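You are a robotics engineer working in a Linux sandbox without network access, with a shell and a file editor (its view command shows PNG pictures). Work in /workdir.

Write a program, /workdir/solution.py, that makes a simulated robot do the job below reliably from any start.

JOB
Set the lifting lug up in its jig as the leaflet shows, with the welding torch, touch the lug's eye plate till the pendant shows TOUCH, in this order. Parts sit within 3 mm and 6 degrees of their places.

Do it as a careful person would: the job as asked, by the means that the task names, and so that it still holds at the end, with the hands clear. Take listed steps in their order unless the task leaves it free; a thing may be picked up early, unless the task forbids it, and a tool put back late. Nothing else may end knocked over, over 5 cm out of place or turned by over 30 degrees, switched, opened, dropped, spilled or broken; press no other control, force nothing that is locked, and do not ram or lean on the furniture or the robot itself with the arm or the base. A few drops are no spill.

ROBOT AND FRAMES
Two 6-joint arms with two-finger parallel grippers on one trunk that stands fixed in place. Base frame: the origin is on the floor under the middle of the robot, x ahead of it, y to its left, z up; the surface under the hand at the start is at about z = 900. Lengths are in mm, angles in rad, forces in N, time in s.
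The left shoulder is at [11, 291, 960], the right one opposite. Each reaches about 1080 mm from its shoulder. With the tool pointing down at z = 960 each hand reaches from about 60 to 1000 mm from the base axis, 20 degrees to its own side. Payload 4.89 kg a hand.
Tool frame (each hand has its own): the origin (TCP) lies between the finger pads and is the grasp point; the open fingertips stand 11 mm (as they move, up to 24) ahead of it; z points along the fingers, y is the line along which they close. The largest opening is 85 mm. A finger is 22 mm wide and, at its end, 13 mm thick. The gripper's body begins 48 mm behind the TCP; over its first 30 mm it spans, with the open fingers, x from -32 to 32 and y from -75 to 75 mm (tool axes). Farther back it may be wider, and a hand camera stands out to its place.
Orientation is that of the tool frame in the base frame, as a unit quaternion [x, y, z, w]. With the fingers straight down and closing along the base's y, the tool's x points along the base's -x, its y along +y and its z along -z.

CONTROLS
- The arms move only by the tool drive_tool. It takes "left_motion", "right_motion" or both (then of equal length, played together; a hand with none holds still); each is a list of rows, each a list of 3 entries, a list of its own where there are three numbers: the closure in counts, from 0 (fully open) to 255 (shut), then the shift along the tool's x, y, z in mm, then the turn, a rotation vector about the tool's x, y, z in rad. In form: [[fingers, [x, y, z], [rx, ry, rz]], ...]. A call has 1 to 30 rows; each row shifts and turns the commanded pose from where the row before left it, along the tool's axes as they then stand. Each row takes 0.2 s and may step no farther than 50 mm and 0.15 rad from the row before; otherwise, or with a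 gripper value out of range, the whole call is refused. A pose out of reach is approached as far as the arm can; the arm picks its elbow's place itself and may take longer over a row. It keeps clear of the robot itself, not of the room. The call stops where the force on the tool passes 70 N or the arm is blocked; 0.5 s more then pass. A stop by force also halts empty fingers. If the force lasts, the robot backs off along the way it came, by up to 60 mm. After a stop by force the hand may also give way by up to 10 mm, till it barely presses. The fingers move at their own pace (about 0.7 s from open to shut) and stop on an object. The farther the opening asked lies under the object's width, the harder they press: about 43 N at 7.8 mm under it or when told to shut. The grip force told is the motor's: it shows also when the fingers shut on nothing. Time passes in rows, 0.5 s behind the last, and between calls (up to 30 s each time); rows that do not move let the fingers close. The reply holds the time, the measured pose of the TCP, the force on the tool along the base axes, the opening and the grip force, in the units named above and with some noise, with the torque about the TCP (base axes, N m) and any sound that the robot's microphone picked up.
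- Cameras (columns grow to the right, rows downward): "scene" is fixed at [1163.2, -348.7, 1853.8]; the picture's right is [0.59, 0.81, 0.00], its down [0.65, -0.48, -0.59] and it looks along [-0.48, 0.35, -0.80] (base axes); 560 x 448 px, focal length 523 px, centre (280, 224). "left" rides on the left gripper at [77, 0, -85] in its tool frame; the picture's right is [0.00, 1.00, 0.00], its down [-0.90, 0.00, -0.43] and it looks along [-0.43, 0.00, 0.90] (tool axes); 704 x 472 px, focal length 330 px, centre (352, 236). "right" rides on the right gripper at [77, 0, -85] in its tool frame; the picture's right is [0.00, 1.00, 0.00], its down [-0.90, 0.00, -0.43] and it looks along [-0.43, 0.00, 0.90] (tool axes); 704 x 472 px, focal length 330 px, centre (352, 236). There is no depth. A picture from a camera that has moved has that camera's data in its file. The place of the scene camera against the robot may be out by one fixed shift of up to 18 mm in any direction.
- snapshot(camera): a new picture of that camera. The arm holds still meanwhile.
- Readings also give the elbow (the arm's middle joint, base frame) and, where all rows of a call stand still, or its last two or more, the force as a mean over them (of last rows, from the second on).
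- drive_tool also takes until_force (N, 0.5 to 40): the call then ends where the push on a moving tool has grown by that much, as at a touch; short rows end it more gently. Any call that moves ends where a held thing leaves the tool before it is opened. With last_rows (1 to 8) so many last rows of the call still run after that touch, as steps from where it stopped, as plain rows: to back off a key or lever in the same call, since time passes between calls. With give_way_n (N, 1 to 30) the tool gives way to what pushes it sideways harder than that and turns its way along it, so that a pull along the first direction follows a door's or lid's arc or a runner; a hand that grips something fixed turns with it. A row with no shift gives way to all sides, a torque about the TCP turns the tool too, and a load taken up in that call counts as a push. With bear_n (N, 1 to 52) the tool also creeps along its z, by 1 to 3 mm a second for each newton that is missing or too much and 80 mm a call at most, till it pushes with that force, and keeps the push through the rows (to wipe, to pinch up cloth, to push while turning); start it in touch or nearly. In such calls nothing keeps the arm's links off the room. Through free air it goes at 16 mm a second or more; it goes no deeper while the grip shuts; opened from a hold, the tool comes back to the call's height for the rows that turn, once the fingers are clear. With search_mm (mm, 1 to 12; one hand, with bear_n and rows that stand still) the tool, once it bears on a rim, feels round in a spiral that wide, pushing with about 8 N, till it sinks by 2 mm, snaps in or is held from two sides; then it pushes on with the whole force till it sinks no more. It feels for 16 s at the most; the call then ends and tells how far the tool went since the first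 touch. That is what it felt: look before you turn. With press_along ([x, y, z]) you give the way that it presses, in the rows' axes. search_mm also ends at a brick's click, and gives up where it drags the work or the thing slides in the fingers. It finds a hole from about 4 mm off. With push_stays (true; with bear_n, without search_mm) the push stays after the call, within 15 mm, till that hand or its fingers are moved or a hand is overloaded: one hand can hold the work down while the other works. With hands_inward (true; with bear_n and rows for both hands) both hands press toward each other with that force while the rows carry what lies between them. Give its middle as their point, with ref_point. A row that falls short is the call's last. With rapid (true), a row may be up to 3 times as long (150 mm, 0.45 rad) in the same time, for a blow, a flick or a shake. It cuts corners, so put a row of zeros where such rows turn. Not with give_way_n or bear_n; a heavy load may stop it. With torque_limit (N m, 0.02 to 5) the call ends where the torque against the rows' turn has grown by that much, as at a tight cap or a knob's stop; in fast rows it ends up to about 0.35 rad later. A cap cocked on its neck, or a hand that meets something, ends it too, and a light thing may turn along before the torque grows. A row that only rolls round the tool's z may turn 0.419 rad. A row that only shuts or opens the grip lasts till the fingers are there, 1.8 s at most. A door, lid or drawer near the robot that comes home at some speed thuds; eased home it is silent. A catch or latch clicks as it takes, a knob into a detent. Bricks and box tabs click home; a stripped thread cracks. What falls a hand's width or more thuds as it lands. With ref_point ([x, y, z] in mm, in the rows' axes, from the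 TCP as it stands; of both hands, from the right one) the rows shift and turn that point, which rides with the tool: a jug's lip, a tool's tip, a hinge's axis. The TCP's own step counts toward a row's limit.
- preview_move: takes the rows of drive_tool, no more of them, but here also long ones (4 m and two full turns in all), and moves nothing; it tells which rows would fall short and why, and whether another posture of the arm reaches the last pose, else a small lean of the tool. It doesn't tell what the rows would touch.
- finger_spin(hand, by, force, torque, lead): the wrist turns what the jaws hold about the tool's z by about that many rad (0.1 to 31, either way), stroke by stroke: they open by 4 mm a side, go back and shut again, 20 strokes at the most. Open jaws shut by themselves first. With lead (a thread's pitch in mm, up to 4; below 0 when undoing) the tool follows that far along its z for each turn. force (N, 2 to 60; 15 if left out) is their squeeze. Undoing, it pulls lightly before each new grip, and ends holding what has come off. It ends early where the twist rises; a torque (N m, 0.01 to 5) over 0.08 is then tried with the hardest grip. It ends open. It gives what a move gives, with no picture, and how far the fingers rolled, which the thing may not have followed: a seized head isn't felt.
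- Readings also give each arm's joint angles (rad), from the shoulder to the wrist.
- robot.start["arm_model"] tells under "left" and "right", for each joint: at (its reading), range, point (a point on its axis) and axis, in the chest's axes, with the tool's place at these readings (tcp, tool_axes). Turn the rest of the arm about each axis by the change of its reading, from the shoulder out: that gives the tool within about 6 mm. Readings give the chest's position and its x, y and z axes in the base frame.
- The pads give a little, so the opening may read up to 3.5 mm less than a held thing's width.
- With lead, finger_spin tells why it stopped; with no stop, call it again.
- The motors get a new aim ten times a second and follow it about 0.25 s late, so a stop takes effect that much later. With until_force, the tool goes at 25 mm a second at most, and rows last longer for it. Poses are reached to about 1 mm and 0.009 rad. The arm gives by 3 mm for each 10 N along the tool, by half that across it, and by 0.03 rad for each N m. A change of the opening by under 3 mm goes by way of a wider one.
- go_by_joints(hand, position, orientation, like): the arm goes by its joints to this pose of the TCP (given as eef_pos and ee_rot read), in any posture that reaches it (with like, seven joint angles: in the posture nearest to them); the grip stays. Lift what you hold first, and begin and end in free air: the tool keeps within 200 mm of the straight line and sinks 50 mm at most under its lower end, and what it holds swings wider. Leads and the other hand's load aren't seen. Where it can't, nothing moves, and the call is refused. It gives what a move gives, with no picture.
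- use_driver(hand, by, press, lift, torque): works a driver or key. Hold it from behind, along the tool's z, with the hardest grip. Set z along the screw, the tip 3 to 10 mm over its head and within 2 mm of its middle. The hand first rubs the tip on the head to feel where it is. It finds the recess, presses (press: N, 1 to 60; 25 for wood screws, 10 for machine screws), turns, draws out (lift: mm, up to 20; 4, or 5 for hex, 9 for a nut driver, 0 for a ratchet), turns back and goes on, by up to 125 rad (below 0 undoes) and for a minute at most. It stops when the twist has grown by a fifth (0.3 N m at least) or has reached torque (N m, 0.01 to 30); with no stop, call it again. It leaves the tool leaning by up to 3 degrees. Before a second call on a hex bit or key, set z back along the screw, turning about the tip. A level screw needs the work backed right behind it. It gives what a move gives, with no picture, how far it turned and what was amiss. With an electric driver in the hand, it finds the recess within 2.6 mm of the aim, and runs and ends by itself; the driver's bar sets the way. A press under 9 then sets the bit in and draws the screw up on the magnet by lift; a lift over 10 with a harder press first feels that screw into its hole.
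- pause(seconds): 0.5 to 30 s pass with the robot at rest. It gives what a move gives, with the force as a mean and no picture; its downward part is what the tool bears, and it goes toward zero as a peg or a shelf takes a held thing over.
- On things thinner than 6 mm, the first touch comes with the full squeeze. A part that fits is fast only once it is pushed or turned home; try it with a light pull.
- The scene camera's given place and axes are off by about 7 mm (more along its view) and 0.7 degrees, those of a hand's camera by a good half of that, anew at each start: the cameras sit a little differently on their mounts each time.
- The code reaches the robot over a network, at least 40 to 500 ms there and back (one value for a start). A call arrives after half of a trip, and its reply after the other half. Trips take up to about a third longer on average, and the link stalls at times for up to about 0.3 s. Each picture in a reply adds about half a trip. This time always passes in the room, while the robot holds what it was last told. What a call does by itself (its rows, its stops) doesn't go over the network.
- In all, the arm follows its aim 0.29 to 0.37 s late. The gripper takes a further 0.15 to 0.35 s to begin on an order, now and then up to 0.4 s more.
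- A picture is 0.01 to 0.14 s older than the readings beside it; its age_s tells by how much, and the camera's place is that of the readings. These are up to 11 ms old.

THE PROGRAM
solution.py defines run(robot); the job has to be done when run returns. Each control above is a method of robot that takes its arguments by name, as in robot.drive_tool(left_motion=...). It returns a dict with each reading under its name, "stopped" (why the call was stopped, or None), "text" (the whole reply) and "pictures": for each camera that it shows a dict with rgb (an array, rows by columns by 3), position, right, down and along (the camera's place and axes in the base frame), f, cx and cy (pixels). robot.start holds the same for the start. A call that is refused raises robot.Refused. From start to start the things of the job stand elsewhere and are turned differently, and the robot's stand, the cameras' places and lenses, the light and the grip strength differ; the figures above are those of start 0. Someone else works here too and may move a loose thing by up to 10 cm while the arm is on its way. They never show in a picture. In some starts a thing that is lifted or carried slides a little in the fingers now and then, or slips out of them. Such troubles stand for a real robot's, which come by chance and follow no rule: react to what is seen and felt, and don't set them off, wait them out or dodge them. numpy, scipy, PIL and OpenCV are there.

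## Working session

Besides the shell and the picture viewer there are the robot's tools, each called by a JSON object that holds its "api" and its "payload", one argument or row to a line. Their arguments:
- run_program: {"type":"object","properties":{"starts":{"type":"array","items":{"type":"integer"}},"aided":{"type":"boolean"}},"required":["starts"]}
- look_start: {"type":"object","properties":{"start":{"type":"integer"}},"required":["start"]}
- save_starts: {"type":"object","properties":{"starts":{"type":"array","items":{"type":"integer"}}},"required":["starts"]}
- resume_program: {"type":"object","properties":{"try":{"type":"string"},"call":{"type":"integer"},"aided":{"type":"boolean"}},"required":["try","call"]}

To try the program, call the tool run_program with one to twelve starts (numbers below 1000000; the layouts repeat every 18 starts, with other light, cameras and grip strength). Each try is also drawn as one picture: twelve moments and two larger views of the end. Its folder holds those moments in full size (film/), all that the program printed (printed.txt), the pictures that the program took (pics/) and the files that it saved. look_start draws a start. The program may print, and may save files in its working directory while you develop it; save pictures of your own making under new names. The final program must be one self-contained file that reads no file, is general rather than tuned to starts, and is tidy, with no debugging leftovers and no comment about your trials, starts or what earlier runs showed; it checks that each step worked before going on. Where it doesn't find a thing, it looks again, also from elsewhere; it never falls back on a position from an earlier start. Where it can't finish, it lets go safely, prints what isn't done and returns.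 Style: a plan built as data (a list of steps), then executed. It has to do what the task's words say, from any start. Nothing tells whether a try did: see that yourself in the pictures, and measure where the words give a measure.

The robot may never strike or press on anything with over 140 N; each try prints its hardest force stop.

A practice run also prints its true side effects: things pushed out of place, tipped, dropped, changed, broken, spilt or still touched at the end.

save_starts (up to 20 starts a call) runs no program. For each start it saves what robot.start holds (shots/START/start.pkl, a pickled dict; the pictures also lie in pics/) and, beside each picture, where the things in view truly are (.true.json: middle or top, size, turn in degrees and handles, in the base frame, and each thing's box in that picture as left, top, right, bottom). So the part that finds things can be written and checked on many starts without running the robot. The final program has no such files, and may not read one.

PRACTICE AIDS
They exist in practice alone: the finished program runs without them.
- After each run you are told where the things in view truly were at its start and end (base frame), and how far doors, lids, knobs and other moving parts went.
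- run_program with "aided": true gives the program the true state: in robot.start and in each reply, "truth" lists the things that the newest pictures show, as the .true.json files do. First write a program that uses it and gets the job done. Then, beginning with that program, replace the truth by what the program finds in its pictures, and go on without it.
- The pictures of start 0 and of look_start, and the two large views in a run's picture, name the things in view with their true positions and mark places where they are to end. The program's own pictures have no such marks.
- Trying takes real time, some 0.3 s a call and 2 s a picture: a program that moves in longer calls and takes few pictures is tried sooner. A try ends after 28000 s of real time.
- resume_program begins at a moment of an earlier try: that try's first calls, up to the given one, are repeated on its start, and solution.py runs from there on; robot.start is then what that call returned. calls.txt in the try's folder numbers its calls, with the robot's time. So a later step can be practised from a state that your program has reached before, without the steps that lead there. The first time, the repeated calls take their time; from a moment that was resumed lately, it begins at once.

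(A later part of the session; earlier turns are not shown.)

{"api": "run_program", "payload": {
  "starts": [404,405,406,407,408,409,410,411,412,413]
}}

```text
start 404: the program ran to its end; ended at 686 s after 265 calls; force stops 0; side effects: none; picture: runs/037_start404/film.png
truly, at the start (base frame, mm): lug jig middle [535.0, 115.0, 946.0], turned -90.0 degrees; slotted pad middle [513.0, -47.0, 920.0], turned -92.0 degrees; eye plate middle [597.0, -174.0, 949.0], turned -92.0 degrees; gusset middle [601.0, -21.0, 929.0], turned -2.0 degrees; gusset middle [600.0, -81.0, 929.0], turned -2.0 degrees; locating pin middle [525.0, -182.0, 930.0], turned -92.0 degrees; welding torch middle [904.0, 188.0, 917.0], turned 118.0 degrees; leaflet middle [535.0, 455.0, 1033.0], turned -90.0 degrees; parts board middle [551.0, -118.0, 915.0], turned -92.0 degrees; arc enable button middle [682.0, -224.0, 961.0], slid to -0.0 (shut 0.0, open 2.0); clear button middle [683.0, -259.0, 963.0], slid to -0.0 (shut 0.0, open 2.0); voltage trim knob middle [722.0, -214.0, 971.0], turned to -0.0 degrees (shut -90.0, open 90.0); steel base plate middle [690.0, 253.0, 905.0], turned -90.0 degrees; gas test button middle [685.0, -294.0, 961.0], slid to -0.0 (shut 0.0, open 2.0); short stop pin middle [679.0, 370.0, 910.0], turned -90.0 degrees; upright steel tab middle [732.0, 245.0, 929.0], turned -90.0 degrees
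truly, at the end (base frame, mm): lug jig middle [535.0, 115.0, 946.0], turned -90.0 degrees; slotted pad middle [525.0, 115.0, 920.0], turned -90.0 degrees; eye plate middle [525.0, 115.0, 955.0], turned 90.0 degrees; gusset middle [510.0, 115.0, 936.0], turned 180.0 degrees; gusset middle [540.0, 115.0, 936.0], turned 0.0 degrees; locating pin middle [550.0, 115.0, 972.0], turned -90.0 degrees; welding torch middle [898.0, 191.0, 917.0], turned 111.0 degrees; parts board middle [551.0, -117.0, 915.0], turned -92.0 degrees; clear button middle [683.0, -259.0, 963.0], slid to -0.0 (shut 0.0, open 2.0); arc enable button middle [682.0, -224.0, 961.0], slid to -0.0 (shut 0.0, open 2.0); gas test button middle [685.0, -294.0, 961.0], slid to -0.0 (shut 0.0, open 2.0); wire jog button middle [686.0, -329.0, 961.0], slid to -0.0 (shut 0.0, open 2.0); voltage trim knob middle [722.0, -214.0, 971.0], turned to -0.0 degrees (shut -90.0, open 90.0); leaflet middle [535.0, 454.0, 1033.0], turned -90.0 degrees; jog direction switch middle [727.0, -330.0, 964.0], turned to -12.0 degrees (shut -12.0, open 12.0)
truly, parts that move: arc enable button slides from 0 (shut) to 2 (open) mm: -0 at the start, -0 to -0 on the way, -0 at the end; clear button slides from 0 (shut) to 2 (open) mm: -0 at the start, -0 to -0 on the way, -0 at the end; voltage trim knob turns from -90 (shut) to 90 (open) degrees: -0 at the start, -0 to -0 on the way, -0 at the end; gas test button slides from 0 (shut) to 2 (open) mm: -0 at the start, -0 to -0 on the way, -0 at the end; wire jog button slides from 0 (shut) to 2 (open) mm: -0 at the start, -0 to -0 on the way, -0 at the end; pendant power switch turns from -12 (shut) to 12 (open) degrees: 12 at the start, 12 to 12 on the way, 12 at the end; jog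 direction switch turns from -12 (shut) to 12 (open) degrees: -12 at the start, -12 to -12 on the way, -12 at the end; emergency stop button slides from 0 (shut) to 5 (open) mm: 0 at the start, 0 to 0 on the way, 0 at the end
calls 265 pics 62 real 1127 cpu 115

start 405: the program ran to its end; ended at 775 s after 275 calls; force stops 0; side effects: none; picture: runs/037_start405/film.png
truly, at the start (base frame, mm): lug jig middle [525.0, 140.0, 946.0], turned 14.0 degrees; slotted pad middle [473.0, -64.0, 920.0], turned -108.0 degrees; eye plate middle [583.0, -205.0, 949.0], turned -90.0 degrees; gusset middle [583.0, -52.0, 929.0], turned 0.0 degrees; gusset middle [583.0, -112.0, 929.0], turned 0.0 degrees; locating pin middle [511.0, -214.0, 930.0], turned -90.0 degrees; welding torch middle [904.0, 188.0, 917.0], turned 118.0 degrees; leaflet middle [535.0, 455.0, 1033.0], turned -90.0 degrees; steel base plate middle [690.0, 253.0, 905.0], turned -90.0 degrees; upright steel tab middle [732.0, 245.0, 929.0], turned -90.0 degrees; short stop pin middle [679.0, 370.0, 910.0], turned -90.0 degrees; red welding magnet middle [780.0, 282.0, 943.0], turned 0.0 degrees; parts board middle [535.0, -150.0, 915.0], turned -90.0 degrees; arc enable button middle [682.0, -224.0, 961.0], slid to -0.0 (shut 0.0, open 2.0)
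truly, at the end (base frame, mm): lug jig middle [525.0, 140.0, 946.0], turned 14.0 degrees; slotted pad middle [527.0, 130.0, 920.0], turned 14.0 degrees; eye plate middle [527.0, 130.0, 955.0], turned -166.0 degrees; gusset middle [531.0, 115.0, 936.0], turned -76.0 degrees; gusset middle [523.0, 145.0, 936.0], turned 104.0 degrees; locating pin middle [521.0, 154.0, 972.0], turned 14.0 degrees; welding torch middle [901.0, 189.0, 917.0], turned 112.0 degrees; parts board middle [535.0, -149.0, 915.0], turned -90.0 degrees; clear button middle [683.0, -259.0, 963.0], slid to -0.0 (shut 0.0, open 2.0); arc enable button middle [682.0, -224.0, 961.0], slid to -0.0 (shut 0.0, open 2.0); gas test button middle [685.0, -294.0, 961.0], slid to -0.0 (shut 0.0, open 2.0); wire jog button middle [686.0, -329.0, 961.0], slid to -0.0 (shut 0.0, open 2.0); leaflet middle [535.0, 455.0, 1033.0], turned -90.0 degrees; voltage trim knob middle [722.0, -214.0, 971.0], turned to -0.0 degrees (shut -90.0, open 90.0); jog direction switch middle [727.0, -330.0, 964.0], turned to -12.0 degrees (shut -12.0, open 12.0)
truly, parts that move: arc enable button slides from 0 (shut) to 2 (open) mm: -0 at the start, -0 to -0 on the way, -0 at the end; voltage trim knob turns from -90 (shut) to 90 (open) degrees: -0 at the start, -0 to -0 on the way, -0 at the end; clear button slides from 0 (shut) to 2 (open) mm: -0 at the start, -0 to -0 on the way, -0 at the end; gas test button slides from 0 (shut) to 2 (open) mm: -0 at the start, -0 to -0 on the way, -0 at the end; pendant power switch turns from -12 (shut) to 12 (open) degrees: 12 at the start, 12 to 12 on the way, 12 at the end; jog direction switch turns from -12 (shut) to 12 (open) degrees: -12 at the start, -12 to -12 on the way, -12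 at the end; emergency stop button slides from 0 (shut) to 5 (open) mm: 0 at the start, 0 to 0 on the way, 0 at the end; torch trigger turns from 0 (shut) to 9 (open) degrees: -0 at the start, -0 to -0 on the way, -0 at the end
calls 275 pics 62 real 1204 cpu 118

start 406: the program ran to its end; ended at 722 s after 259 calls; force stops 0; side effects: none; picture: runs/037_start406/film.png
truly, at the start (base frame, mm): lug jig middle [408.0, -3.0, 946.0], turned -41.0 degrees; slotted pad middle [390.0, -208.0, 920.0], turned 100.0 degrees; eye plate middle [483.0, -305.0, 949.0], turned -90.0 degrees; gusset middle [483.0, -152.0, 929.0], turned 0.0 degrees; gusset middle [483.0, -212.0, 929.0], turned 0.0 degrees; locating pin middle [411.0, -314.0, 930.0], turned -90.0 degrees; welding torch middle [804.0, 88.0, 917.0], turned 118.0 degrees; arc enable button middle [582.0, -324.0, 961.0], slid to -0.0 (shut 0.0, open 2.0); clear button middle [583.0, -359.0, 963.0], slid to -0.0 (shut 0.0, open 2.0); voltage trim knob middle [622.0, -314.0, 971.0], turned to -0.0 degrees (shut -90.0, open 90.0); gas test button middle [585.0, -394.0, 961.0], slid to -0.0 (shut 0.0, open 2.0); wire jog button middle [586.0, -429.0, 961.0], slid to -0.0 (shut 0.0, open 2.0); jog direction switch middle [627.0, -430.0, 964.0], turned to -12.0 degrees (shut -12.0, open 12.0); parts board middle [435.0, -250.0, 915.0], turned -90.0 degrees; pendant power switch middle [662.0, -314.0, 964.0], turned to 12.0 degrees (shut -12.0, open 12.0); emergency stop button middle [662.0, -429.0, 979.0], slid to 0.0 (shut 0.0, open 5.0)
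truly, at the end (base frame, mm): lug jig middle [407.0, -3.0, 946.0], turned -40.0 degrees; slotted pad middle [401.0, -11.0, 920.0], turned 140.0 degrees; eye plate middle [401.0, -10.0, 955.0], turned 140.0 degrees; gusset middle [391.0, -22.0, 936.0], turned -130.0 degrees; gusset middle [411.0, 1.0, 936.0], turned 50.0 degrees; locating pin middle [417.0, 8.0, 972.0], turned -41.0 degrees; welding torch middle [800.0, 87.0, 917.0], turned 112.0 degrees; parts board middle [435.0, -249.0, 915.0], turned -90.0 degrees; arc enable button middle [582.0, -324.0, 961.0], slid to -0.0 (shut 0.0, open 2.0); clear button middle [583.0, -359.0, 963.0], slid to -0.0 (shut 0.0, open 2.0); voltage trim knob middle [622.0, -314.0, 971.0], turned to -0.0 degrees (shut -90.0, open 90.0); gas test button middle [585.0, -394.0, 961.0], slid to -0.0 (shut 0.0, open 2.0); wire jog button middle [586.0, -429.0, 961.0], slid to -0.0 (shut 0.0, open 2.0); pendant power switch middle [662.0, -314.0, 964.0], turned to 12.0 degrees (shut -12.0, open 12.0); control pendant middle [631.0, -375.0, 933.0], turned -88.0 degrees; jog direction switch middle [627.0, -430.0, 964.0], turned to -12.0 degrees (shut -12.0, open 12.0)
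truly, parts that move: arc enable button slides from 0 (shut) to 2 (open) mm: -0 at the start, -0 to -0 on the way, -0 at the end; clear button slides from 0 (shut) to 2 (open) mm: -0 at the start, -0 to -0 on the way, -0 at the end; voltage trim knob turns from -90 (shut) to 90 (open) degrees: -0 at the start, -0 to -0 on the way, -0 at the end; gas test button slides from 0 (shut) to 2 (open) mm: -0 at the start, -0 to -0 on the way, -0 at the end; wire jog button slides from 0 (shut) to 2 (open) mm: -0 at the start, -0 to -0 on the way, -0 at the end; jog direction switch turns from -12 (shut) to 12 (open) degrees: -12 at the start, -12 to -12 on the way, -12 at the end; pendant power switch turns from -12 (shut) to 12 (open) degrees: 12 at the start, 12 to 12 on the way, 12 at the end; emergency stop button slides from 0 (shut) to 5 (open) mm: 0 at the start, 0 to 0 on the way, 0 at the end
calls 259 pics 62 real 1161 cpu 109

start 407: the program ran to its end; ended at 722 s after 265 calls; force stops 0; side effects: none; picture: runs/037_start407/film.png
truly, at the start (base frame, mm): lug jig middle [485.0, 115.0, 946.0], turned -90.0 degrees; slotted pad middle [404.0, -60.0, 918.0], turned -89.0 degrees; eye plate middle [533.0, -205.0, 949.0], turned -90.0 degrees; gusset middle [533.0, -52.0, 929.0], turned 0.0 degrees; gusset middle [533.0, -112.0, 929.0], turned 0.0 degrees; locating pin middle [461.0, -214.0, 930.0], turned -90.0 degrees; welding torch middle [854.0, 188.0, 917.0], turned 118.0 degrees; parts board middle [485.0, -150.0, 915.0], turned -90.0 degrees; arc enable button middle [632.0, -224.0, 961.0], slid to -0.0 (shut 0.0, open 2.0); clear button middle [633.0, -259.0, 963.0], slid to -0.0 (shut 0.0, open 2.0); voltage trim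 knob middle [672.0, -214.0, 971.0], turned to -0.0 degrees (shut -90.0, open 90.0); gas test button middle [635.0, -294.0, 961.0], slid to -0.0 (shut 0.0, open 2.0); wire jog button middle [636.0, -329.0, 961.0], slid to -0.0 (shut 0.0, open 2.0); pendant power switch middle [712.0, -214.0, 964.0], turned to 12.0 degrees (shut -12.0, open 12.0); control pendant middle [681.0, -275.0, 933.0], turned -88.0 degrees; jog direction switch middle [677.0, -330.0, 964.0], turned to -12.0 degrees (shut -12.0, open 12.0)
truly, at the end (base frame, mm): lug jig middle [485.0, 115.0, 946.0], turned -90.0 degrees; slotted pad middle [475.0, 115.0, 920.0], turned -90.0 degrees; eye plate middle [475.0, 115.0, 955.0], turned -90.0 degrees; gusset middle [460.0, 115.0, 936.0], turned 180.0 degrees; gusset middle [490.0, 115.0, 936.0], turned 0.0 degrees; locating pin middle [500.0, 115.0, 972.0], turned -90.0 degrees; welding torch middle [849.0, 187.0, 917.0], turned 111.0 degrees; clear button middle [633.0, -259.0, 963.0], slid to -0.0 (shut 0.0, open 2.0); parts board middle [485.0, -150.0, 915.0], turned -90.0 degrees; arc enable button middle [632.0, -224.0, 961.0], slid to -0.0 (shut 0.0, open 2.0); gas test button middle [635.0, -294.0, 961.0], slid to -0.0 (shut 0.0, open 2.0); wire jog button middle [636.0, -329.0, 961.0], slid to -0.0 (shut 0.0, open 2.0); voltage trim knob middle [672.0, -214.0, 971.0], turned to -0.0 degrees (shut -90.0, open 90.0); jog direction switch middle [677.0, -330.0, 964.0], turned to -12.0 degrees (shut -12.0, open 12.0); leaflet middle [485.0, 455.0, 1033.0], turned -90.0 degrees; control pendant middle [681.0, -275.0, 933.0], turned -88.0 degrees
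truly, parts that move: arc enable button slides from 0 (shut) to 2 (open) mm: -0 at the start, -0 to -0 on the way, -0 at the end; clear button slides from 0 (shut) to 2 (open) mm: -0 at the start, -0 to -0 on the way, -0 at the end; voltage trim knob turns from -90 (shut) to 90 (open) degrees: -0 at the start, -0 to -0 on the way, -0 at the end; gas test button slides from 0 (shut) to 2 (open) mm: -0 at the start, -0 to -0 on the way, -0 at the end; wire jog button slides from 0 (shut) to 2 (open) mm: -0 at the start, -0 to -0 on the way, -0 at the end; pendant power switch turns from -12 (shut) to 12 (open) degrees: 12 at the start, 12 to 12 on the way, 12 at the end; jog direction switch turns from -12 (shut) to 12 (open) degrees: -12 at the start, -12 to -12 on the way, -12 at the end; emergency stop button slides from 0 (shut) to 5 (open) mm: 0 at the start, 0 to 0 on the way, 0 at the end
calls 265 pics 62 real 1129 cpu 115

start 408: the program ran to its end; ended at 707 s after 272 calls; force stops 0; side effects: none; picture: runs/037_start408/film.png
truly, at the start (base frame, mm): lug jig middle [528.0, 105.0, 946.0], turned 71.0 degrees; slotted pad middle [498.0, -111.0, 920.0], turned -105.0 degrees; eye plate middle [583.0, -205.0, 949.0], turned -90.0 degrees; gusset middle [583.0, -52.0, 929.0], turned 0.0 degrees; gusset middle [583.0, -112.0, 929.0], turned 0.0 degrees; locating pin middle [511.0, -214.0, 930.0], turned -90.0 degrees; welding torch middle [904.0, 188.0, 917.0], turned 118.0 degrees; parts board middle [535.0, -150.0, 915.0], turned -90.0 degrees
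truly, at the end (base frame, mm): lug jig middle [528.0, 105.0, 946.0], turned 71.0 degrees; slotted pad middle [537.0, 102.0, 920.0], turned -109.0 degrees; eye plate middle [537.0, 102.0, 955.0], turned -109.0 degrees; gusset middle [551.0, 97.0, 936.0], turned -19.0 degrees; gusset middle [522.0, 107.0, 936.0], turned 161.0 degrees; locating pin middle [513.0, 110.0, 972.0], turned 71.0 degrees; welding torch middle [901.0, 189.0, 917.0], turned 112.0 degrees; parts board middle [535.0, -149.0, 915.0], turned -90.0 degrees; clear button middle [683.0, -259.0, 963.0], slid to -0.0 (shut 0.0, open 2.0); arc enable button middle [682.0, -224.0, 961.0], slid to -0.0 (shut 0.0, open 2.0); gas test button middle [685.0, -294.0, 961.0], slid to -0.0 (shut 0.0, open 2.0); wire jog button middle [686.0, -329.0, 961.0], slid to -0.0 (shut 0.0, open 2.0); voltage trim knob middle [722.0, -214.0, 971.0], turned to -0.0 degrees (shut -90.0, open 90.0); leaflet middle [534.0, 455.0, 1033.0], turned -90.0 degrees; jog direction switch middle [727.0, -330.0, 964.0], turned to -12.0 degrees (shut -12.0, open 12.0)
truly, parts that move: arc enable button slides from 0 (shut) to 2 (open) mm: -0 at the start, -0 to -0 on the way, -0 at the end; voltage trim knob turns from -90 (shut) to 90 (open) degrees: -0 at the start, -0 to -0 on the way, -0 at the end; clear button slides from 0 (shut) to 2 (open) mm: -0 at the start, -0 to -0 on the way, -0 at the end; gas test button slides from 0 (shut) to 2 (open) mm: -0 at the start, -0 to -0 on the way, -0 at the end; pendant power switch turns from -12 (shut) to 12 (open) degrees: 12 at the start, 12 to 12 on the way, 12 at the end; wire jog button slides from 0 (shut) to 2 (open) mm: -0 at the start, -0 to -0 on the way, -0 at the end; jog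 direction switch turns from -12 (shut) to 12 (open) degrees: -12 at the start, -12 to -12 on the way, -12 at the end; emergency stop button slides from 0 (shut) to 5 (open) mm: 0 at the start, 0 to 0 on the way, 0 at the end
calls 272 pics 64 real 1164 cpu 120

start 409: the program ran to its end; ended at 635 s after 258 calls; force stops 0; side effects: none; picture: runs/037_start409/film.png
truly, at the start (base frame, mm): lug jig middle [386.0, 113.0, 946.0], turned -179.0 degrees; slotted pad middle [540.0, 99.0, 904.0], turned 158.0 degrees; eye plate middle [483.0, -155.0, 949.0], turned -90.0 degrees; gusset middle [483.0, -2.0, 929.0], turned 0.0 degrees; gusset middle [483.0, -62.0, 929.0], turned 0.0 degrees; locating pin middle [411.0, -164.0, 930.0], turned -90.0 degrees; welding torch middle [804.0, 238.0, 917.0], turned 118.0 degrees; arc enable button middle [582.0, -174.0, 961.0], slid to -0.0 (shut 0.0, open 2.0); clear button middle [583.0, -209.0, 963.0], slid to -0.0 (shut 0.0, open 2.0); voltage trim knob middle [622.0, -164.0, 971.0], turned to -0.0 degrees (shut -90.0, open 90.0); gas test button middle [585.0, -244.0, 961.0], slid to -0.0 (shut 0.0, open 2.0); parts board middle [435.0, -100.0, 915.0], turned -90.0 degrees; wire jog button middle [586.0, -279.0, 961.0], slid to -0.0 (shut 0.0, open 2.0); upright steel tab middle [632.0, 295.0, 929.0], turned -90.0 degrees; pendant power switch middle [662.0, -164.0, 964.0], turned to 12.0 degrees (shut -12.0, open 12.0); steel base plate middle [590.0, 303.0, 905.0], turned -90.0 degrees
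truly, at the end (base frame, mm): lug jig middle [386.0, 113.0, 946.0], turned -179.0 degrees; slotted pad middle [386.0, 123.0, 920.0], turned -179.0 degrees; eye plate middle [386.0, 123.0, 955.0], turned 1.0 degrees; gusset middle [386.0, 138.0, 936.0], turned 91.0 degrees; locating pin middle [387.0, 98.0, 972.0], turned -179.0 degrees; welding torch middle [797.0, 241.0, 917.0], turned 110.0 degrees; gas test button middle [585.0, -244.0, 961.0], slid to -0.0 (shut 0.0, open 2.0); clear button middle [583.0, -209.0, 963.0], slid to -0.0 (shut 0.0, open 2.0); wire jog button middle [586.0, -279.0, 961.0], slid to -0.0 (shut 0.0, open 2.0); arc enable button middle [582.0, -174.0, 961.0], slid to -0.0 (shut 0.0, open 2.0); jog direction switch middle [627.0, -280.0, 964.0], turned to -12.0 degrees (shut -12.0, open 12.0); voltage trim knob middle [622.0, -164.0, 971.0], turned to -0.0 degrees (shut -90.0, open 90.0); emergency stop button middle [662.0, -279.0, 979.0], slid to 0.0 (shut 0.0, open 5.0); parts board middle [435.0, -100.0, 915.0], turned -90.0 degrees; leaflet middle [435.0, 505.0, 1033.0], turned -90.0 degrees; control pendant middle [631.0, -225.0, 933.0], turned -88.0 degrees
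truly, parts that move: arc enable button slides from 0 (shut) to 2 (open) mm: -0 at the start, -0 to -0 on the way, -0 at the end; clear button slides from 0 (shut) to 2 (open) mm: -0 at the start, -0 to -0 on the way, -0 at the end; voltage trim knob turns from -90 (shut) to 90 (open) degrees: -0 at the start, -0 to -0 on the way, -0 at the end; gas test button slides from 0 (shut) to 2 (open) mm: -0 at the start, -0 to -0 on the way, -0 at the end; wire jog button slides from 0 (shut) to 2 (open) mm: -0 at the start, -0 to -0 on the way, -0 at the end; pendant power switch turns from -12 (shut) to 12 (open) degrees: 12 at the start, 12 to 12 on the way, 12 at the end; jog direction switch turns from -12 (shut) to 12 (open) degrees: -12 at the start, -12 to -12 on the way, -12 at the end; emergency stop button slides from 0 (shut) to 5 (open) mm: 0 at the start, 0 to 0 on the way, 0 at the end
calls 258 pics 62 real 1080 cpu 120

start 410: the program ran to its end; ended at 718 s after 270 calls; force stops 0; side effects: none; picture: runs/037_start410/film.png
truly, at the start (base frame, mm): lug jig middle [552.0, 113.0, 946.0], turned 132.0 degrees; slotted pad middle [550.0, -124.0, 918.0], turned 41.0 degrees; eye plate middle [633.0, -205.0, 949.0], turned -90.0 degrees; gusset middle [633.0, -52.0, 929.0], turned 0.0 degrees; gusset middle [633.0, -112.0, 929.0], turned 0.0 degrees; locating pin middle [561.0, -215.0, 930.0], turned -90.0 degrees; welding torch middle [954.0, 188.0, 917.0], turned 118.0 degrees; arc enable button middle [732.0, -224.0, 961.0], slid to -0.0 (shut 0.0, open 2.0); clear button middle [733.0, -259.0, 963.0], slid to -0.0 (shut 0.0, open 2.0); parts board middle [585.0, -150.0, 915.0], turned -90.0 degrees; gas test button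 middle [735.0, -294.0, 961.0], slid to -0.0 (shut 0.0, open 2.0); wire jog button middle [736.0, -329.0, 961.0], slid to -0.0 (shut 0.0, open 2.0); voltage trim knob middle [772.0, -214.0, 971.0], turned to -0.0 degrees (shut -90.0, open 90.0); jog direction switch middle [777.0, -331.0, 964.0], turned to -12.0 degrees (shut -12.0, open 12.0); control pendant middle [781.0, -275.0, 933.0], turned -88.0 degrees; pendant power switch middle [812.0, -214.0, 964.0], turned to 12.0 degrees (shut -12.0, open 12.0)
truly, at the end (base frame, mm): lug jig middle [552.0, 113.0, 946.0], turned 132.0 degrees; slotted pad middle [559.0, 120.0, 920.0], turned 132.0 degrees; eye plate middle [559.0, 120.0, 955.0], turned -48.0 degrees; locating pin middle [541.0, 103.0, 972.0], turned 132.0 degrees; welding torch middle [950.0, 188.0, 917.0], turned 111.0 degrees; parts board middle [585.0, -150.0, 915.0], turned -90.0 degrees; clear button middle [733.0, -259.0, 963.0], slid to -0.0 (shut 0.0, open 2.0); arc enable button middle [732.0, -224.0, 961.0], slid to -0.0 (shut 0.0, open 2.0); gas test button middle [735.0, -294.0, 961.0], slid to -0.0 (shut 0.0, open 2.0)
truly, parts that move: arc enable button slides from 0 (shut) to 2 (open) mm: -0 at the start, -0 to -0 on the way, -0 at the end; clear button slides from 0 (shut) to 2 (open) mm: -0 at the start, -0 to -0 on the way, -0 at the end; gas test button slides from 0 (shut) to 2 (open) mm: -0 at the start, -0 to -0 on the way, -0 at the end; wire jog button slides from 0 (shut) to 2 (open) mm: -0 at the start, -0 to -0 on the way, -0 at the end; voltage trim knob turns from -90 (shut) to 90 (open) degrees: -0 at the start, -0 to -0 on the way, -0 at the end; jog direction switch turns from -12 (shut) to 12 (open) degrees: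 -12 at the start, -12 to -12 on the way, -12 at the end; pendant power switch turns from -12 (shut) to 12 (open) degrees: 12 at the start, 12 to 12 on the way, 12 at the end; emergency stop button slides from 0 (shut) to 5 (open) mm: 0 at the start, 0 to 0 on the way, 0 at the end
calls 270 pics 62 real 1120 cpu 121

start 411: the program ran to its end; ended at 775 s after 281 calls; force stops 0; side effects: none; picture: runs/037_start411/film.png
truly, at the start (base frame, mm): lug jig middle [437.0, 101.0, 946.0], turned 177.0 degrees; slotted pad middle [427.0, -94.0, 920.0], turned -89.0 degrees; eye plate middle [483.0, -205.0, 949.0], turned -90.0 degrees; gusset middle [483.0, -52.0, 929.0], turned 0.0 degrees; gusset middle [483.0, -112.0, 929.0], turned 0.0 degrees; locating pin middle [411.0, -214.0, 930.0], turned -90.0 degrees; welding torch middle [804.0, 188.0, 917.0], turned 118.0 degrees; arc enable button middle [582.0, -224.0, 961.0], slid to -0.0 (shut 0.0, open 2.0); clear button middle [583.0, -259.0, 963.0], slid to -0.0 (shut 0.0, open 2.0); voltage trim knob middle [622.0, -214.0, 971.0], turned to -0.0 degrees (shut -90.0, open 90.0); gas test button middle [585.0, -294.0, 961.0], slid to -0.0 (shut 0.0, open 2.0); parts board middle [435.0, -150.0, 915.0], turned -90.0 degrees; wire jog button middle [586.0, -329.0, 961.0], slid to -0.0 (shut 0.0, open 2.0); pendant power switch middle [662.0, -214.0, 964.0], turned to 12.0 degrees (shut -12.0, open 12.0); jog direction switch middle [627.0, -330.0, 964.0], turned to -12.0 degrees (shut -12.0, open 12.0); control pendant middle [631.0, -275.0, 933.0], turned -88.0 degrees
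truly, at the end (base frame, mm): lug jig middle [437.0, 101.0, 946.0], turned 177.0 degrees; slotted pad middle [438.0, 111.0, 920.0], turned -3.0 degrees; eye plate middle [438.0, 111.0, 955.0], turned 177.0 degrees; gusset middle [437.0, 96.0, 936.0], turned -93.0 degrees; locating pin middle [436.0, 86.0, 972.0], turned 177.0 degrees; welding torch middle [801.0, 188.0, 917.0], turned 112.0 degrees; clear button middle [583.0, -259.0, 963.0], slid to -0.0 (shut 0.0, open 2.0); arc enable button middle [582.0, -224.0, 961.0], slid to -0.0 (shut 0.0, open 2.0); gas test button middle [585.0, -294.0, 961.0], slid to -0.0 (shut 0.0, open 2.0); wire jog button middle [586.0, -329.0, 961.0], slid to -0.0 (shut 0.0, open 2.0); voltage trim knob middle [622.0, -214.0, 971.0], turned to -0.0 degrees (shut -90.0, open 90.0); parts board middle [435.0, -150.0, 915.0], turned -90.0 degrees; jog direction switch middle [627.0, -330.0, 964.0], turned to -12.0 degrees (shut -12.0, open 12.0); leaflet middle [435.0, 455.0, 1033.0], turned -90.0 degrees; emergency stop button middle [662.0, -329.0, 979.0], slid to 0.0 (shut 0.0, open 5.0); control pendant middle [631.0, -275.0, 933.0], turned -88.0 degrees
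truly, parts that move: arc enable button slides from 0 (shut) to 2 (open) mm: -0 at the start, -0 to -0 on the way, -0 at the end; clear button slides from 0 (shut) to 2 (open) mm: -0 at the start, -0 to -0 on the way, -0 at the end; voltage trim knob turns from -90 (shut) to 90 (open) degrees: -0 at the start, -0 to -0 on the way, -0 at the end; gas test button slides from 0 (shut) to 2 (open) mm: -0 at the start, -0 to -0 on the way, -0 at the end; wire jog button slides from 0 (shut) to 2 (open) mm: -0 at the start, -0 to -0 on the way, -0 at the end; pendant power switch turns from -12 (shut) to 12 (open) degrees: 12 at the start, 12 to 12 on the way, 12 at the end; jog direction switch turns from -12 (shut) to 12 (open) degrees: -12 at the start, -12 to -12 on the way, -12 at the end; emergency stop button slides from 0 (shut) to 5 (open) mm: 0 at the start, 0 to 0 on the way, 0 at the end
trouble (push the pin through the eye plate and the post): there is no place to look from
calls 281 pics 62 real 1262 cpu 147

start 412: the program ran to its end; ended at 800 s after 286 calls; force stops 0; side effects: none; picture: runs/037_start412/film.png
truly, at the start (base frame, mm): lug jig middle [425.0, 4.0, 946.0], turned 88.0 degrees; slotted pad middle [352.0, -150.0, 918.0], turned -75.0 degrees; eye plate middle [483.0, -305.0, 949.0], turned -90.0 degrees; gusset middle [483.0, -152.0, 929.0], turned 0.0 degrees; gusset middle [483.0, -212.0, 929.0], turned 0.0 degrees; locating pin middle [411.0, -315.0, 930.0], turned -90.0 degrees; welding torch middle [804.0, 88.0, 917.0], turned 118.0 degrees; arc enable button middle [582.0, -324.0, 961.0], slid to -0.0 (shut 0.0, open 2.0); voltage trim knob middle [622.0, -314.0, 971.0], turned to -0.0 degrees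 (shut -90.0, open 90.0); clear button middle [583.0, -359.0, 963.0], slid to -0.0 (shut 0.0, open 2.0); gas test button middle [585.0, -394.0, 961.0], slid to -0.0 (shut 0.0, open 2.0); pendant power switch middle [662.0, -314.0, 964.0], turned to 12.0 degrees (shut -12.0, open 12.0); parts board middle [435.0, -250.0, 915.0], turned -90.0 degrees; wire jog button middle [586.0, -429.0, 961.0], slid to -0.0 (shut 0.0, open 2.0); control pendant middle [631.0, -375.0, 933.0], turned -88.0 degrees; jog direction switch middle [627.0, -431.0, 964.0], turned to -12.0 degrees (shut -12.0, open 12.0)
truly, at the end (base frame, mm): lug jig middle [425.0, 4.0, 946.0], turned 88.0 degrees; slotted pad middle [435.0, 4.0, 920.0], turned -92.0 degrees; eye plate middle [435.0, 4.0, 955.0], turned 88.0 degrees; gusset middle [450.0, 3.0, 936.0], turned -2.0 degrees; gusset middle [420.0, 4.0, 936.0], turned 178.0 degrees; locating pin middle [410.0, 5.0, 972.0], turned 88.0 degrees; welding torch middle [800.0, 89.0, 917.0], turned 112.0 degrees; parts board middle [435.0, -251.0, 915.0], turned -90.0 degrees; arc enable button middle [582.0, -324.0, 961.0], slid to -0.0 (shut 0.0, open 2.0); clear button middle [583.0, -359.0, 963.0], slid to -0.0 (shut 0.0, open 2.0); voltage trim knob middle [622.0, -314.0, 971.0], turned to -0.0 degrees (shut -90.0, open 90.0); gas test button middle [585.0, -394.0, 961.0], slid to -0.0 (shut 0.0, open 2.0); pendant power switch middle [662.0, -314.0, 964.0], turned to 12.0 degrees (shut -12.0, open 12.0); control pendant middle [631.0, -375.0, 933.0], turned -88.0 degrees; emergency stop button middle [662.0, -429.0, 979.0], slid to 0.0 (shut 0.0, open 5.0); leaflet middle [435.0, 355.0, 1033.0], turned -90.0 degrees
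truly, parts that move: arc enable button slides from 0 (shut) to 2 (open) mm: -0 at the start, -0 to -0 on the way, -0 at the end; voltage trim knob turns from -90 (shut) to 90 (open) degrees: -0 at the start, -0 to -0 on the way, -0 at the end; clear button slides from 0 (shut) to 2 (open) mm: -0 at the start, -0 to -0 on the way, -0 at the end; gas test button slides from 0 (shut) to 2 (open) mm: -0 at the start, -0 to -0 on the way, -0 at the end; pendant power switch turns from -12 (shut) to 12 (open) degrees: 12 at the start, 12 to 12 on the way, 12 at the end; wire jog button slides from 0 (shut) to 2 (open) mm: -0 at the start, -0 to -0 on the way, -0 at the end; jog direction switch turns from -12 (shut) to 12 (open) degrees: -12 at the start, -12 to -12 on the way, -12 at the end; emergency stop button slides from 0 (shut) to 5 (open) mm: 0 at the start, 0 to 0 on the way, 0 at the end
trouble (stand the eye plate in the long slot): the thing slipped out of the fingers
calls 286 pics 65 real 1274 cpu 112

start 413: the program did not end by itself; ended at 655 s after 250 calls; force stops 0; side effects: none; picture: runs/037_start413/film.png
truly, at the start (base frame, mm): lug jig middle [501.0, 117.0, 946.0], turned -105.0 degrees; slotted pad middle [457.0, -118.0, 918.0], turned -111.0 degrees; eye plate middle [583.0, -205.0, 949.0], turned -90.0 degrees; gusset middle [583.0, -52.0, 929.0], turned 0.0 degrees; gusset middle [583.0, -112.0, 929.0], turned 0.0 degrees; locating pin middle [511.0, -214.0, 930.0], turned -90.0 degrees; welding torch middle [904.0, 188.0, 917.0], turned 118.0 degrees; leaflet middle [535.0, 455.0, 1033.0], turned -90.0 degrees; steel base plate middle [690.0, 253.0, 905.0], turned -90.0 degrees; short stop pin middle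 [679.0, 370.0, 910.0], turned -90.0 degrees; upright steel tab middle [732.0, 245.0, 929.0], turned -90.0 degrees; red welding magnet middle [780.0, 282.0, 943.0], turned 0.0 degrees; parts board middle [535.0, -150.0, 915.0], turned -90.0 degrees
truly, at the end (base frame, mm): lug jig middle [501.0, 117.0, 946.0], turned -105.0 degrees; slotted pad middle [491.0, 120.0, 920.0], turned -104.0 degrees; eye plate middle [491.0, 120.0, 955.0], turned 76.0 degrees; gusset middle [506.0, 117.0, 936.0], turned -14.0 degrees; locating pin middle [515.0, 114.0, 972.0], turned -105.0 degrees; welding torch middle [641.0, 118.0, 1059.0], turned 79.0 degrees; torch trigger middle [650.0, 116.0, 1062.0], turned to -0.0 degrees (shut 0.0, open 9.0); torch nozzle middle [502.0, 50.0, 1084.0], turned 79.0 degrees; upright steel tab middle [732.0, 245.0, 929.0], turned -90.0 degrees; steel base plate middle [690.0, 253.0, 905.0], turned -90.0 degrees; red welding magnet middle [780.0, 282.0, 943.0], turned 0.0 degrees; short stop pin middle [679.0, 370.0, 910.0], turned -90.0 degrees; voltage trim knob middle [722.0, -214.0, 971.0], turned to -0.0 degrees (shut -90.0, open 90.0); pendant power switch middle [762.0, -214.0, 964.0], turned to 12.0 degrees (shut -12.0, open 12.0); parts board middle [535.0, -150.0, 915.0], turned -90.0 degrees; arc enable button middle [682.0, -224.0, 961.0], slid to -0.0 (shut 0.0, open 2.0)
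truly, parts that move: arc enable button slides from 0 (shut) to 2 (open) mm: -0 at the start, -0 to -0 on the way, -0 at the end; voltage trim knob turns from -90 (shut) to 90 (open) degrees: -0 at the start, -0 to -0 on the way, -0 at the end; clear button slides from 0 (shut) to 2 (open) mm: -0 at the start, -0 to -0 on the way, -0 at the end; gas test button slides from 0 (shut) to 2 (open) mm: -0 at the start, -0 to -0 on the way, -0 at the end; pendant power switch turns from -12 (shut) to 12 (open) degrees: 12 at the start, 12 to 12 on the way, 12 at the end; wire jog button slides from 0 (shut) to 2 (open) mm: -0 at the start, -0 to -0 on the way, -0 at the end; jog direction switch turns from -12 (shut) to 12 (open) degrees: -12 at the start, -12 to -12 on the way, -12 at the end; emergency stop button slides from 0 (shut) to 5 (open) mm: 0 at the start, 0 to 0 on the way, 0 at the end
trouble (take the torch): the left hand did not catch hold
```

```bash
cd /workdir; ls runs/037_start413 | grep -v "^v[0-9]" | head -30; tail -5 runs/037_start413/printed.txt | cut -c1-300; sed -n '/## torch call/,$p' runs/037_start413/log.txt | cut -c1-200; tail -4 runs/037_start413/calls.txt | cut -c1-250
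```

```text
calls.txt
film
film.png
log.txt
pics
printed.txt
solution.py
state000.pkl
state014.pkl
state046.pkl
state075.pkl
state108.pkl
state140.pkl
state172.pkl
state201.pkl
state211.pkl
state243.pkl
trouble (take the torch): the left hand did not catch hold
## torch call 172 t440.8 cpu63
 look 38 right call 175
 look 39 right call 177
  fit PENDANT v[38, 39] 0.76 d[ 1.5 -1.2 -0.2 -0.  -0.   0.2] -> [ 720.3 -275.1  900. ] y-87.7 t0.0
 look 40 right call 179
 look 41 right call 181
  fit TORCH v[40, 41] 0.78 d[-0.4 -0.2  0.2 -0.1 -0.3  0.1] -> [950.4 229.2 917.3] y72.9 t0.4
 look 42 left call 183
  calibrate: 2 mount [-0.7  2.7  3.2 -0.   0.9 -0.2] level 900.3
 look 43 right call 185
  fit TORCH v[43] 0.74 d[-0.2  0.9  0.   0.1  0.2  0.2] -> [949.5 229.3 917.4] y73.1 t0.3
 c188 t481.5 r [888.3  72.3 930.5] y-142.0 t30.3 F[-0.7  0.  -0.2] w39.9 {'until_force': 5}  
  shut: w18.7 F[-1.1  0.2  0. ]
 look 44 left call 194
 look 45 right call 195
  best TORCH v[44, 45] 0.68 d[  0.5   5.3  30.2  -2.2 -11.4   3.1] -> [ 702.5  166.  1081.1] y37.0 t13.9
  measure_torch: right tip [ 468.2   89.  1101.4] hold [-131.1   90.3   54.3  -11.2   17.1  -36.4] F[10.7  2.7 -8.9] M[ 0.4 -1.2 -1.7]
 look 46 left call 197
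  best TORCH v[44, 45, 46] 0.55 d[-0.2 -0.1  6.3  2.2 -2.3 -0. ] -> [ 702.5  167.2 1087.4] y37.3 t10.7
  measure_torch: right tip [ 468.2   89.1 1101.5] hold [-133.1   89.6   48.4  -14.    15.6  -35.8] F[10.8  2.5 -8.6] M[ 0.  -1.1 -1.5]
 c198 t510.7 l [ 719.3  181.9 1092.4] y-143.5 t14.4 F[-0.6 -0.9 -0.2] w85.2 {'until_force': 6}  
  shut: w0.0 F[-1.1 -0.6  0.3]
## trouble (take the torch): the left hand did not catch hold
## torch call 201 t518.2 cpu73
 look 47 left call 202
 look 48 right call 203
  best TORCH v[47, 48] 0.62 d[ -2.9  -4.3 -27.7 -10.5  10.5  -0.4] -> [ 702.8  157.1 1061.1] y34.3 t25.5
  measure_torch: right tip [ 468.3   89.2 1101.1] hold [-124.2   88.4   75.1   -0.6   22.2  -37.9] F[ 9.6  3.4 -8.6] M[ 0.2 -1.5 -1.4]
 look 49 left call 205
  best TORCH v[47, 48, 49] 0.70 d[ -1.2   0.5 -22.3  -8.    8.3   0.5] -> [ 701.   147.1 1041.1] y31.2 t37.0
  measure_torch: right tip [ 468.2   89.  1101.5] hold [-115.1   85.6   95.4    9.7   27.5  -40.1] F[11.2  3.6 -8.8] M[ 0.  -1.6 -1.2]
 c206 t531.9 l [ 716.5  159.3 1036.5] y-151.2 t40.5 F[-0.6 -0.2 -0.4] w85.3 {'until_force': 6}  
  shut: w34.1 F[ 0.9  1.2 -0.4]
 look 50 right call 210
 look 51 left call 211
  best TORCH v[50, 51] 0.73 d[  1.6   0.1  -3.5  -1.7 -10.8   0.2] -> [ 704.   146.3 1034.2] y36.7 t31.6
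  measure_torch: left tip [ 472.4   62.2 1056.2] hold [ 17.5  -0.1   9.4   1.4 -15.4   0.1] F[ 9.4  2.4 -4.2] M[ 2.8 -0.6 -0.9]
## touch call 211 t540.0 cpu80
  choose_touch: [ 28.9   0.  -32. ] tip [491.2 120.1 994.1] n [  0.1   0.3 100. ]
 look 52 right call 215
 look 53 right call 217
  best TORCH v[52, 53] 0.74 d[ 0.6 -0.8  0.8  3.6 -3.9  2.9] -> [ 728.8  172.8 1052.7] y30.3 t28.2
  measure_torch: left tip [ 488.6  115.5 1038.5] hold [ 17.1  -0.8   8.4  -1.8 -19.2  -3.3] F[ 3.5  1.5 -8.6] M[2.3 4.1 6.7]
  fit JIG v[52, 53] 0.91 d[ 0.3 -0.1 -0.1 -0.  -0.  -0. ] -> [500.6 117.3 899.1] y-104.5 t0.0
 look 54 right call 221
 look 55 right call 223
  best TORCH v[54, 55] 0.76 d[ 1.  -1.6  1.3  1.7  0.3  2.2] -> [ 729.9  173.  1053.2] y31.0 t30.2
  measure_torch: left tip [ 492.3  112.  1021.1] hold [ 16.5  -2.4   6.9  -3.1 -18.9  -5.8] F[ 5.   2.  -9.8] M[1.8 6.3 6. ]
  fit JIG v[54, 55] 0.91 d[ 0.2 -0.  -0.1  0.  -0.  -0. ] -> [500.6 117.4 899.2] y-104.5 t0.1
  choose_touch: [ 31.    2.1 -30.2] tip [491.2 120.1 994.1] n [  0.1   0.3 100. ]
 look 56 right call 227
 look 57 right call 229
  best TORCH v[56, 57] 0.74 d[ 0.   0.3 -0.9 -0.3  0.4  0.2] -> [ 729.8  181.3 1041. ] y30.9 t30.6
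  measure_torch: left tip [ 492.1  120.3 1009.6] hold [ 16.3  -2.1   7.7  -2.8 -18.6  -6. ] F[ 3.7  2.1 -9.8] M[1.8 5.8 6.2]
  fit JIG v[56, 57] 0.92 d[ 0.  -0.  -0.1 -0.   0.  -0. ] -> [500.7 117.5 899.1] y-104.5 t0.0
  choose_touch: [ 30.9   2.4 -30.5] tip [491.2 120.1 994.1] n [  0.1   0.3 100. ]
 c231 t608.6 l [ 744.   190.6 1031.6] y-164.4 t38.2 F[  3.8   1.7 -10.5] w37.0 {'until_force': 3}  
 look 58 right call 234
 look 59 right call 236
  best TORCH v[58, 59] 0.73 d[ 0.2  0.4 -0.1  0.3 -0.6  0.2] -> [ 729.2  180.4 1030.7] y31.3 t30.2
  measure_torch: left tip [492.1 118.  998.1] hold [ 16.1  -1.7   7.7  -3.1 -19.1  -6.2] F[ 3.8  2.4 -9.3] M[2.  5.  5.9]
 c237 t624.5 l [ 742.6  193.4 1027.6] y-164.4 t38.1 F[ 4.6  1.9 -9.3] w37.0 {'until_force': 3}  
 look 60 right call 240
  shows_touch: True tip in eye [-0.4 -0.5 21.3] (9s)
## torch back call 243 t638.6 cpu98
 look 61 right call 247
 look 62 right call 249
 look 63 left call 250
247 648.7 s snapshot
248 654.2 s drive_tool
249 654.5 s snapshot
250 655.0 s snapshot
```

```bash
cd /workdir; free -m; cat /sys/fs/cgroup/memory.max /sys/fs/cgroup/memory.peak /sys/fs/cgroup/memory.events 2>/dev/null; dmesg 2>/dev/null | tail -3; ulimit -a | grep -i "mem\|cpu"; ls -la --time-style=full-iso runs/037_start413/{log.txt,printed.txt,calls.txt,v063.pkl,film.png} runs/037_start412/{log.txt,film.png} runs/037_start404/{log.txt,film.png}; cat runs/037_start413/printed.txt | head; df -h /workdir /tmp | cat; du -sh runs
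```

```text
               total        used        free      shared  buff/cache   available
Mem:            3987         341        3658          13         210        3645
Swap:              0           0           0
max locked memory           (kbytes, -l) 8192
max memory size             (kbytes, -m) unlimited
cpu time                   (seconds, -t) unlimited
virtual memory              (kbytes, -v) unlimited
-rw-r--r-- 1 agent agent 1581441 1970-01-01 00:00:00.000000000 +0000 runs/037_start404/film.png
-rw-r--r-- 1 agent agent   15094 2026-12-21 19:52:08.273826837 +0000 runs/037_start404/log.txt
-rw-r--r-- 1 agent agent 1709018 1970-01-01 00:00:00.000000000 +0000 runs/037_start412/film.png
-rw-r--r-- 1 agent agent   16182 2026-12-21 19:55:19.481826837 +0000 runs/037_start412/log.txt
-rw-r--r-- 1 agent agent    5479 1970-01-01 00:00:00.000000000 +0000 runs/037_start413/calls.txt
-rw-r--r-- 1 agent agent 1606144 1970-01-01 00:00:00.000000000 +0000 runs/037_start413/film.png
-rw-r--r-- 1 agent agent   13927 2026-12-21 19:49:43.416144234 +0000 runs/037_start413/log.txt
-rw-r--r-- 1 agent agent      59 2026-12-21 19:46:08.633826837 +0000 runs/037_start413/printed.txt
-rw-r--r-- 1 agent agent  999796 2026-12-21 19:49:43.416144234 +0000 runs/037_start413/v063.pkl
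trouble (take the torch): the left hand did not catch hold
Filesystem      Size  Used Avail Use% Mounted on
/dev/vda        252G  9.6G   72G  12% /
/dev/vda        252G  9.6G   72G  12% /
8.1G	runs
```

```bash
cd /workdir; sed -n '1,149p' dev/p2_vision.py
```

```text
# ---------------------------------------------------------------- seeing

# How far an edge is looked for in the rounds of a fit (pixels), by how well the thing's place is known.
NEAR = (4, 3, 2, 2, 1.5)
MIDDLING = (6, *NEAR)
FAR = (10, 8, *MIDDLING)


class View:
    """A picture with its camera; mount is the camera's correction, shared by its pictures."""

    def __init__(self, picture, mount, hiders):
        self.rgb = np.ascontiguousarray(picture["rgb"], np.uint8)
        self.f = picture["f"]
        self.centre = np.array([picture["cx"], picture["cy"]]) - 0.5
        self.size = np.array(self.rgb.shape[1::-1])
        self.given = np.eye(4)
        axes = np.array([picture[k] for k in ("right", "down", "along")], float).T
        self.given[:3] = np.c_[Rotation.from_matrix(axes).as_matrix(), picture["position"]]
        self.mount, self.hiders = mount, hiders
        self.soft = cv2.GaussianBlur(self.rgb.astype(np.float32) + 30, (0, 0), 0.7)
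        self.glare = cv2.erode(np.float32(self.rgb.min(2) > 240), np.ones((5, 5)))
        self.heed, self.grains = np.ones(self.rgb.shape[:2], np.float32), {}

    def camera(self):
        return self.given @ twist(self.mount)

    def project(self, points):
        q = put(inv(self.camera()), points)
        return q[..., :2] / np.maximum(q[..., 2:], 1.0) * self.f + self.centre

    def ray(self, pixels):
        flat = (np.asarray(pixels, float) - self.centre) / self.f
        return np.insert(flat, 2, 1.0, axis=-1) @ self.camera()[:3, :3].T

    def on_level(self, pixels, z):
        eye, rays = self.camera()[:3, 3], self.ray(pixels)
        return eye + rays * (z - eye[2]) / np.minimum(rays[..., 2:], -1e-3)

    def inside(self, pixels, margin=3):
        return ((pixels > margin) & (pixels < self.size - 1 - margin)).all(-1)

    def sees(self, points, others=()):
        eye, pixels = self.camera()[:3, 3], self.project(points)
        seen = self.inside(pixels) & (sample(self.glare, pixels) < 0.5)
        for shape, T in [*self.hiders, *others]:
            if seen.any():
                seen[seen] = ~shape.hides(put(inv(T), points[seen]), put(inv(T), eye))
        return seen

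    def edges(self, shape, T, others=(), whole=False):
        """The shape's visible edge points, their pixels, normals and lengths in the picture.
        With whole, only what the shape itself hides is left out."""
        eye = put(inv(T), self.camera()[:3, 3])
        front1, front2 = ((n * (eye - shape.points)).sum(1) > 0 for n in (shape.n1, shape.n2))
        shown = ((front1 != front2) | (shape.sharp & front1)) & (shape.length > 0)
        shown[shown] = ~shape.hides(shape.points[shown], eye)
        if not whole:
            shown[shown] = self.sees(put(T, shape.points[shown]), others)
        points = shape.points[shown]
        pixels = self.project(put(T, points))
        along = self.project(put(T, points + shape.along[shown])) - pixels
        return points, pixels, unit(along[:, ::-1] * [-1, 1]), norm(along, axis=1) * shape.length[shown]

    def overlook(self, things):
        """Takes the weight off the hands, and most of it off the bench's holes and the edges of these things."""
        coarse = np.dstack(np.meshgrid(*(np.arange(4, n, 8) for n in self.size)))
        free = self.sees(self.on_level(coarse.reshape(-1, 2), BENCH)).reshape(coarse.shape[:2])
        self.heed = cv2.resize(cv2.erode(np.float32(free), None), self.size)
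        for hole in bench_holes(self):
            cv2.circle(self.heed, np.int32(hole + 0.5), int(11 * self.scale(self.on_level(hole, BENCH))), 0.3, -1)
        for shape, T in things:
            _, pixels, normals, length = self.edges(shape, T, things)
            for pixel, half in zip(pixels, normals[:, ::-1] * [-0.5, 0.5] * length[:, None]):
                cv2.line(self.heed, np.int32(pixel - half + 0.5), np.int32(pixel + half + 0.5), 0.3, 4)
        self.grains = {}

    def news(self, old, moved):
        """Marks what differs from an older picture from the same spot, but for the hands and the moved things."""
        ground = self.on_level(np.dstack(np.meshgrid(*map(np.arange, self.size))), BENCH + 15)
        pair = np.log(self.soft), np.log(sample(old.soft, old.project(ground)))
        ranks = [np.percentile(p[::4, ::4], np.arange(1, 100, 4), axis=(0, 1)).T for p in pair]
        changed = True
        for (a, b), (ranks_a, ranks_b) in zip((pair, pair[::-1]), (ranks, ranks[::-1])):
            a = np.float32(np.dstack([np.interp(a[..., c], ranks_a[c], ranks_b[c]) for c in range(3)]))
            b = np.float32(b.clip(ranks_b[:, 0], ranks_b[:, -1]))
            changed &= np.maximum(a - cv2.dilate(b, None), cv2.erode(b, None) - a).max(2) > 0.06
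        marks = np.float32(changed)
        for shape, T in [*moved, *self.hiders, *old.hiders]:
            for corners in (put(T, c) for c in shape.corners):
                if put(inv(self.camera()), corners)[:, 2].min() > 10:
                    outline = cv2.convexHull(np.int32(self.project(corners)))
                    cv2.polylines(cv2.fillConvexPoly(marks, outline, 0), [outline], True, 0, 12)
        return cv2.morphologyEx(marks, cv2.MORPH_OPEN, np.ones((2, 2)))

    def grain(self, blur):
        """The direction of the picture's edges, as a field of doubled angles."""
        blur = round(blur * 4 + 0.4) / 4
        if blur not in self.grains:
            gx, gy = (cv2.Sobel(self.soft, -1, *d, scale=1 / 8) / self.soft for d in ((1, 0), (0, 1)))
            xx, yy, xy = (gx * gx).mean(2), (gy * gy).mean(2), (gx * gy).mean(2)
            field = np.dstack([xx - yy, 2 * xy]) * (self.heed / (xx + yy + 0.025 ** 2))[..., None]
            field = self.grains[blur] = cv2.GaussianBlur(field, (0, 0), blur)
            field[[0, -1]] = field[:, [0, -1]] = 0
        return self.grains[blur]

    def scale(self, point):
        """Pixels to a mm at this point."""
        return self.f / norm(point - self.camera()[:3, 3])

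    def match(self, shape, attitude, places, blur, count=90):
        """How well the shape, at this attitude and each of these places, lies on the picture's edges."""
        camera, middle = self.camera(), places.mean(0)
        points, weights = self.pattern(shape, shifted(attitude, middle), count=count, whole=True)
        x, y, z = (np.float32(put(inv(camera), places).T)[..., None]
                   + np.float32(put(attitude, points) @ camera[:3, :3]).T[:, None])
        u, v = (q / z.clip(1) * np.float32(self.f) + np.float32(c) for q, c in zip((x, y), self.centre))
        return cv2.remap(self.grain(blur), u, v, cv2.INTER_LINEAR).reshape(len(places), -1) @ np.float32(weights)

    def pattern(self, shape, T, others=(), count=90, whole=False):
        """Evenly spread points of the shape's visible edges, and weights to match them with the grain."""
        points, _, normals, length = self.edges(shape, T, others, whole)
        if len(points) < 12:
            return shape.points[:1], np.zeros(2)
        pick = np.searchsorted(length.cumsum(), (np.arange(count) + 0.5) / count * length.sum())
        nx, ny = normals[pick].T
        return points[pick], np.c_[nx * nx - ny * ny, 2 * nx * ny].ravel() * np.sqrt(length.sum())

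    def coloured(self, colour):
        """The pixels of this colour, measured against the picture's usual colour."""
        rgb = self.soft - 29
        lit = rgb[abs(rgb.mean(2) - 140) < 80]
        cast = np.median(lit / lit.mean(1, keepdims=True), axis=0)
        hue, saturation, value = cv2.split(cv2.cvtColor(rgb / cast, cv2.COLOR_RGB2HSV))
        low, high = colour.hue
        mask = ((hue - low) % 360 <= high - low) & (saturation >= colour.vivid) & (value > colour.bright)
        return cv2.morphologyEx(np.uint8(mask), cv2.MORPH_OPEN, np.ones((5, 5)))


def sample(image, pixels):
    flat = pixels.reshape(-1, 2).astype(np.float32)
    rows = np.resize(flat, (len(flat) // 1024 + 1, 1024, 2))
    values = cv2.remap(image, rows, None, cv2.INTER_LINEAR, borderMode=cv2.BORDER_REPLICATE)
    return values.reshape(-1, *image.shape[2:])[:len(flat)].reshape(*pixels.shape[:-1], *image.shape[2:])


def nearest_edges(view, pixels, normals, reach):
```

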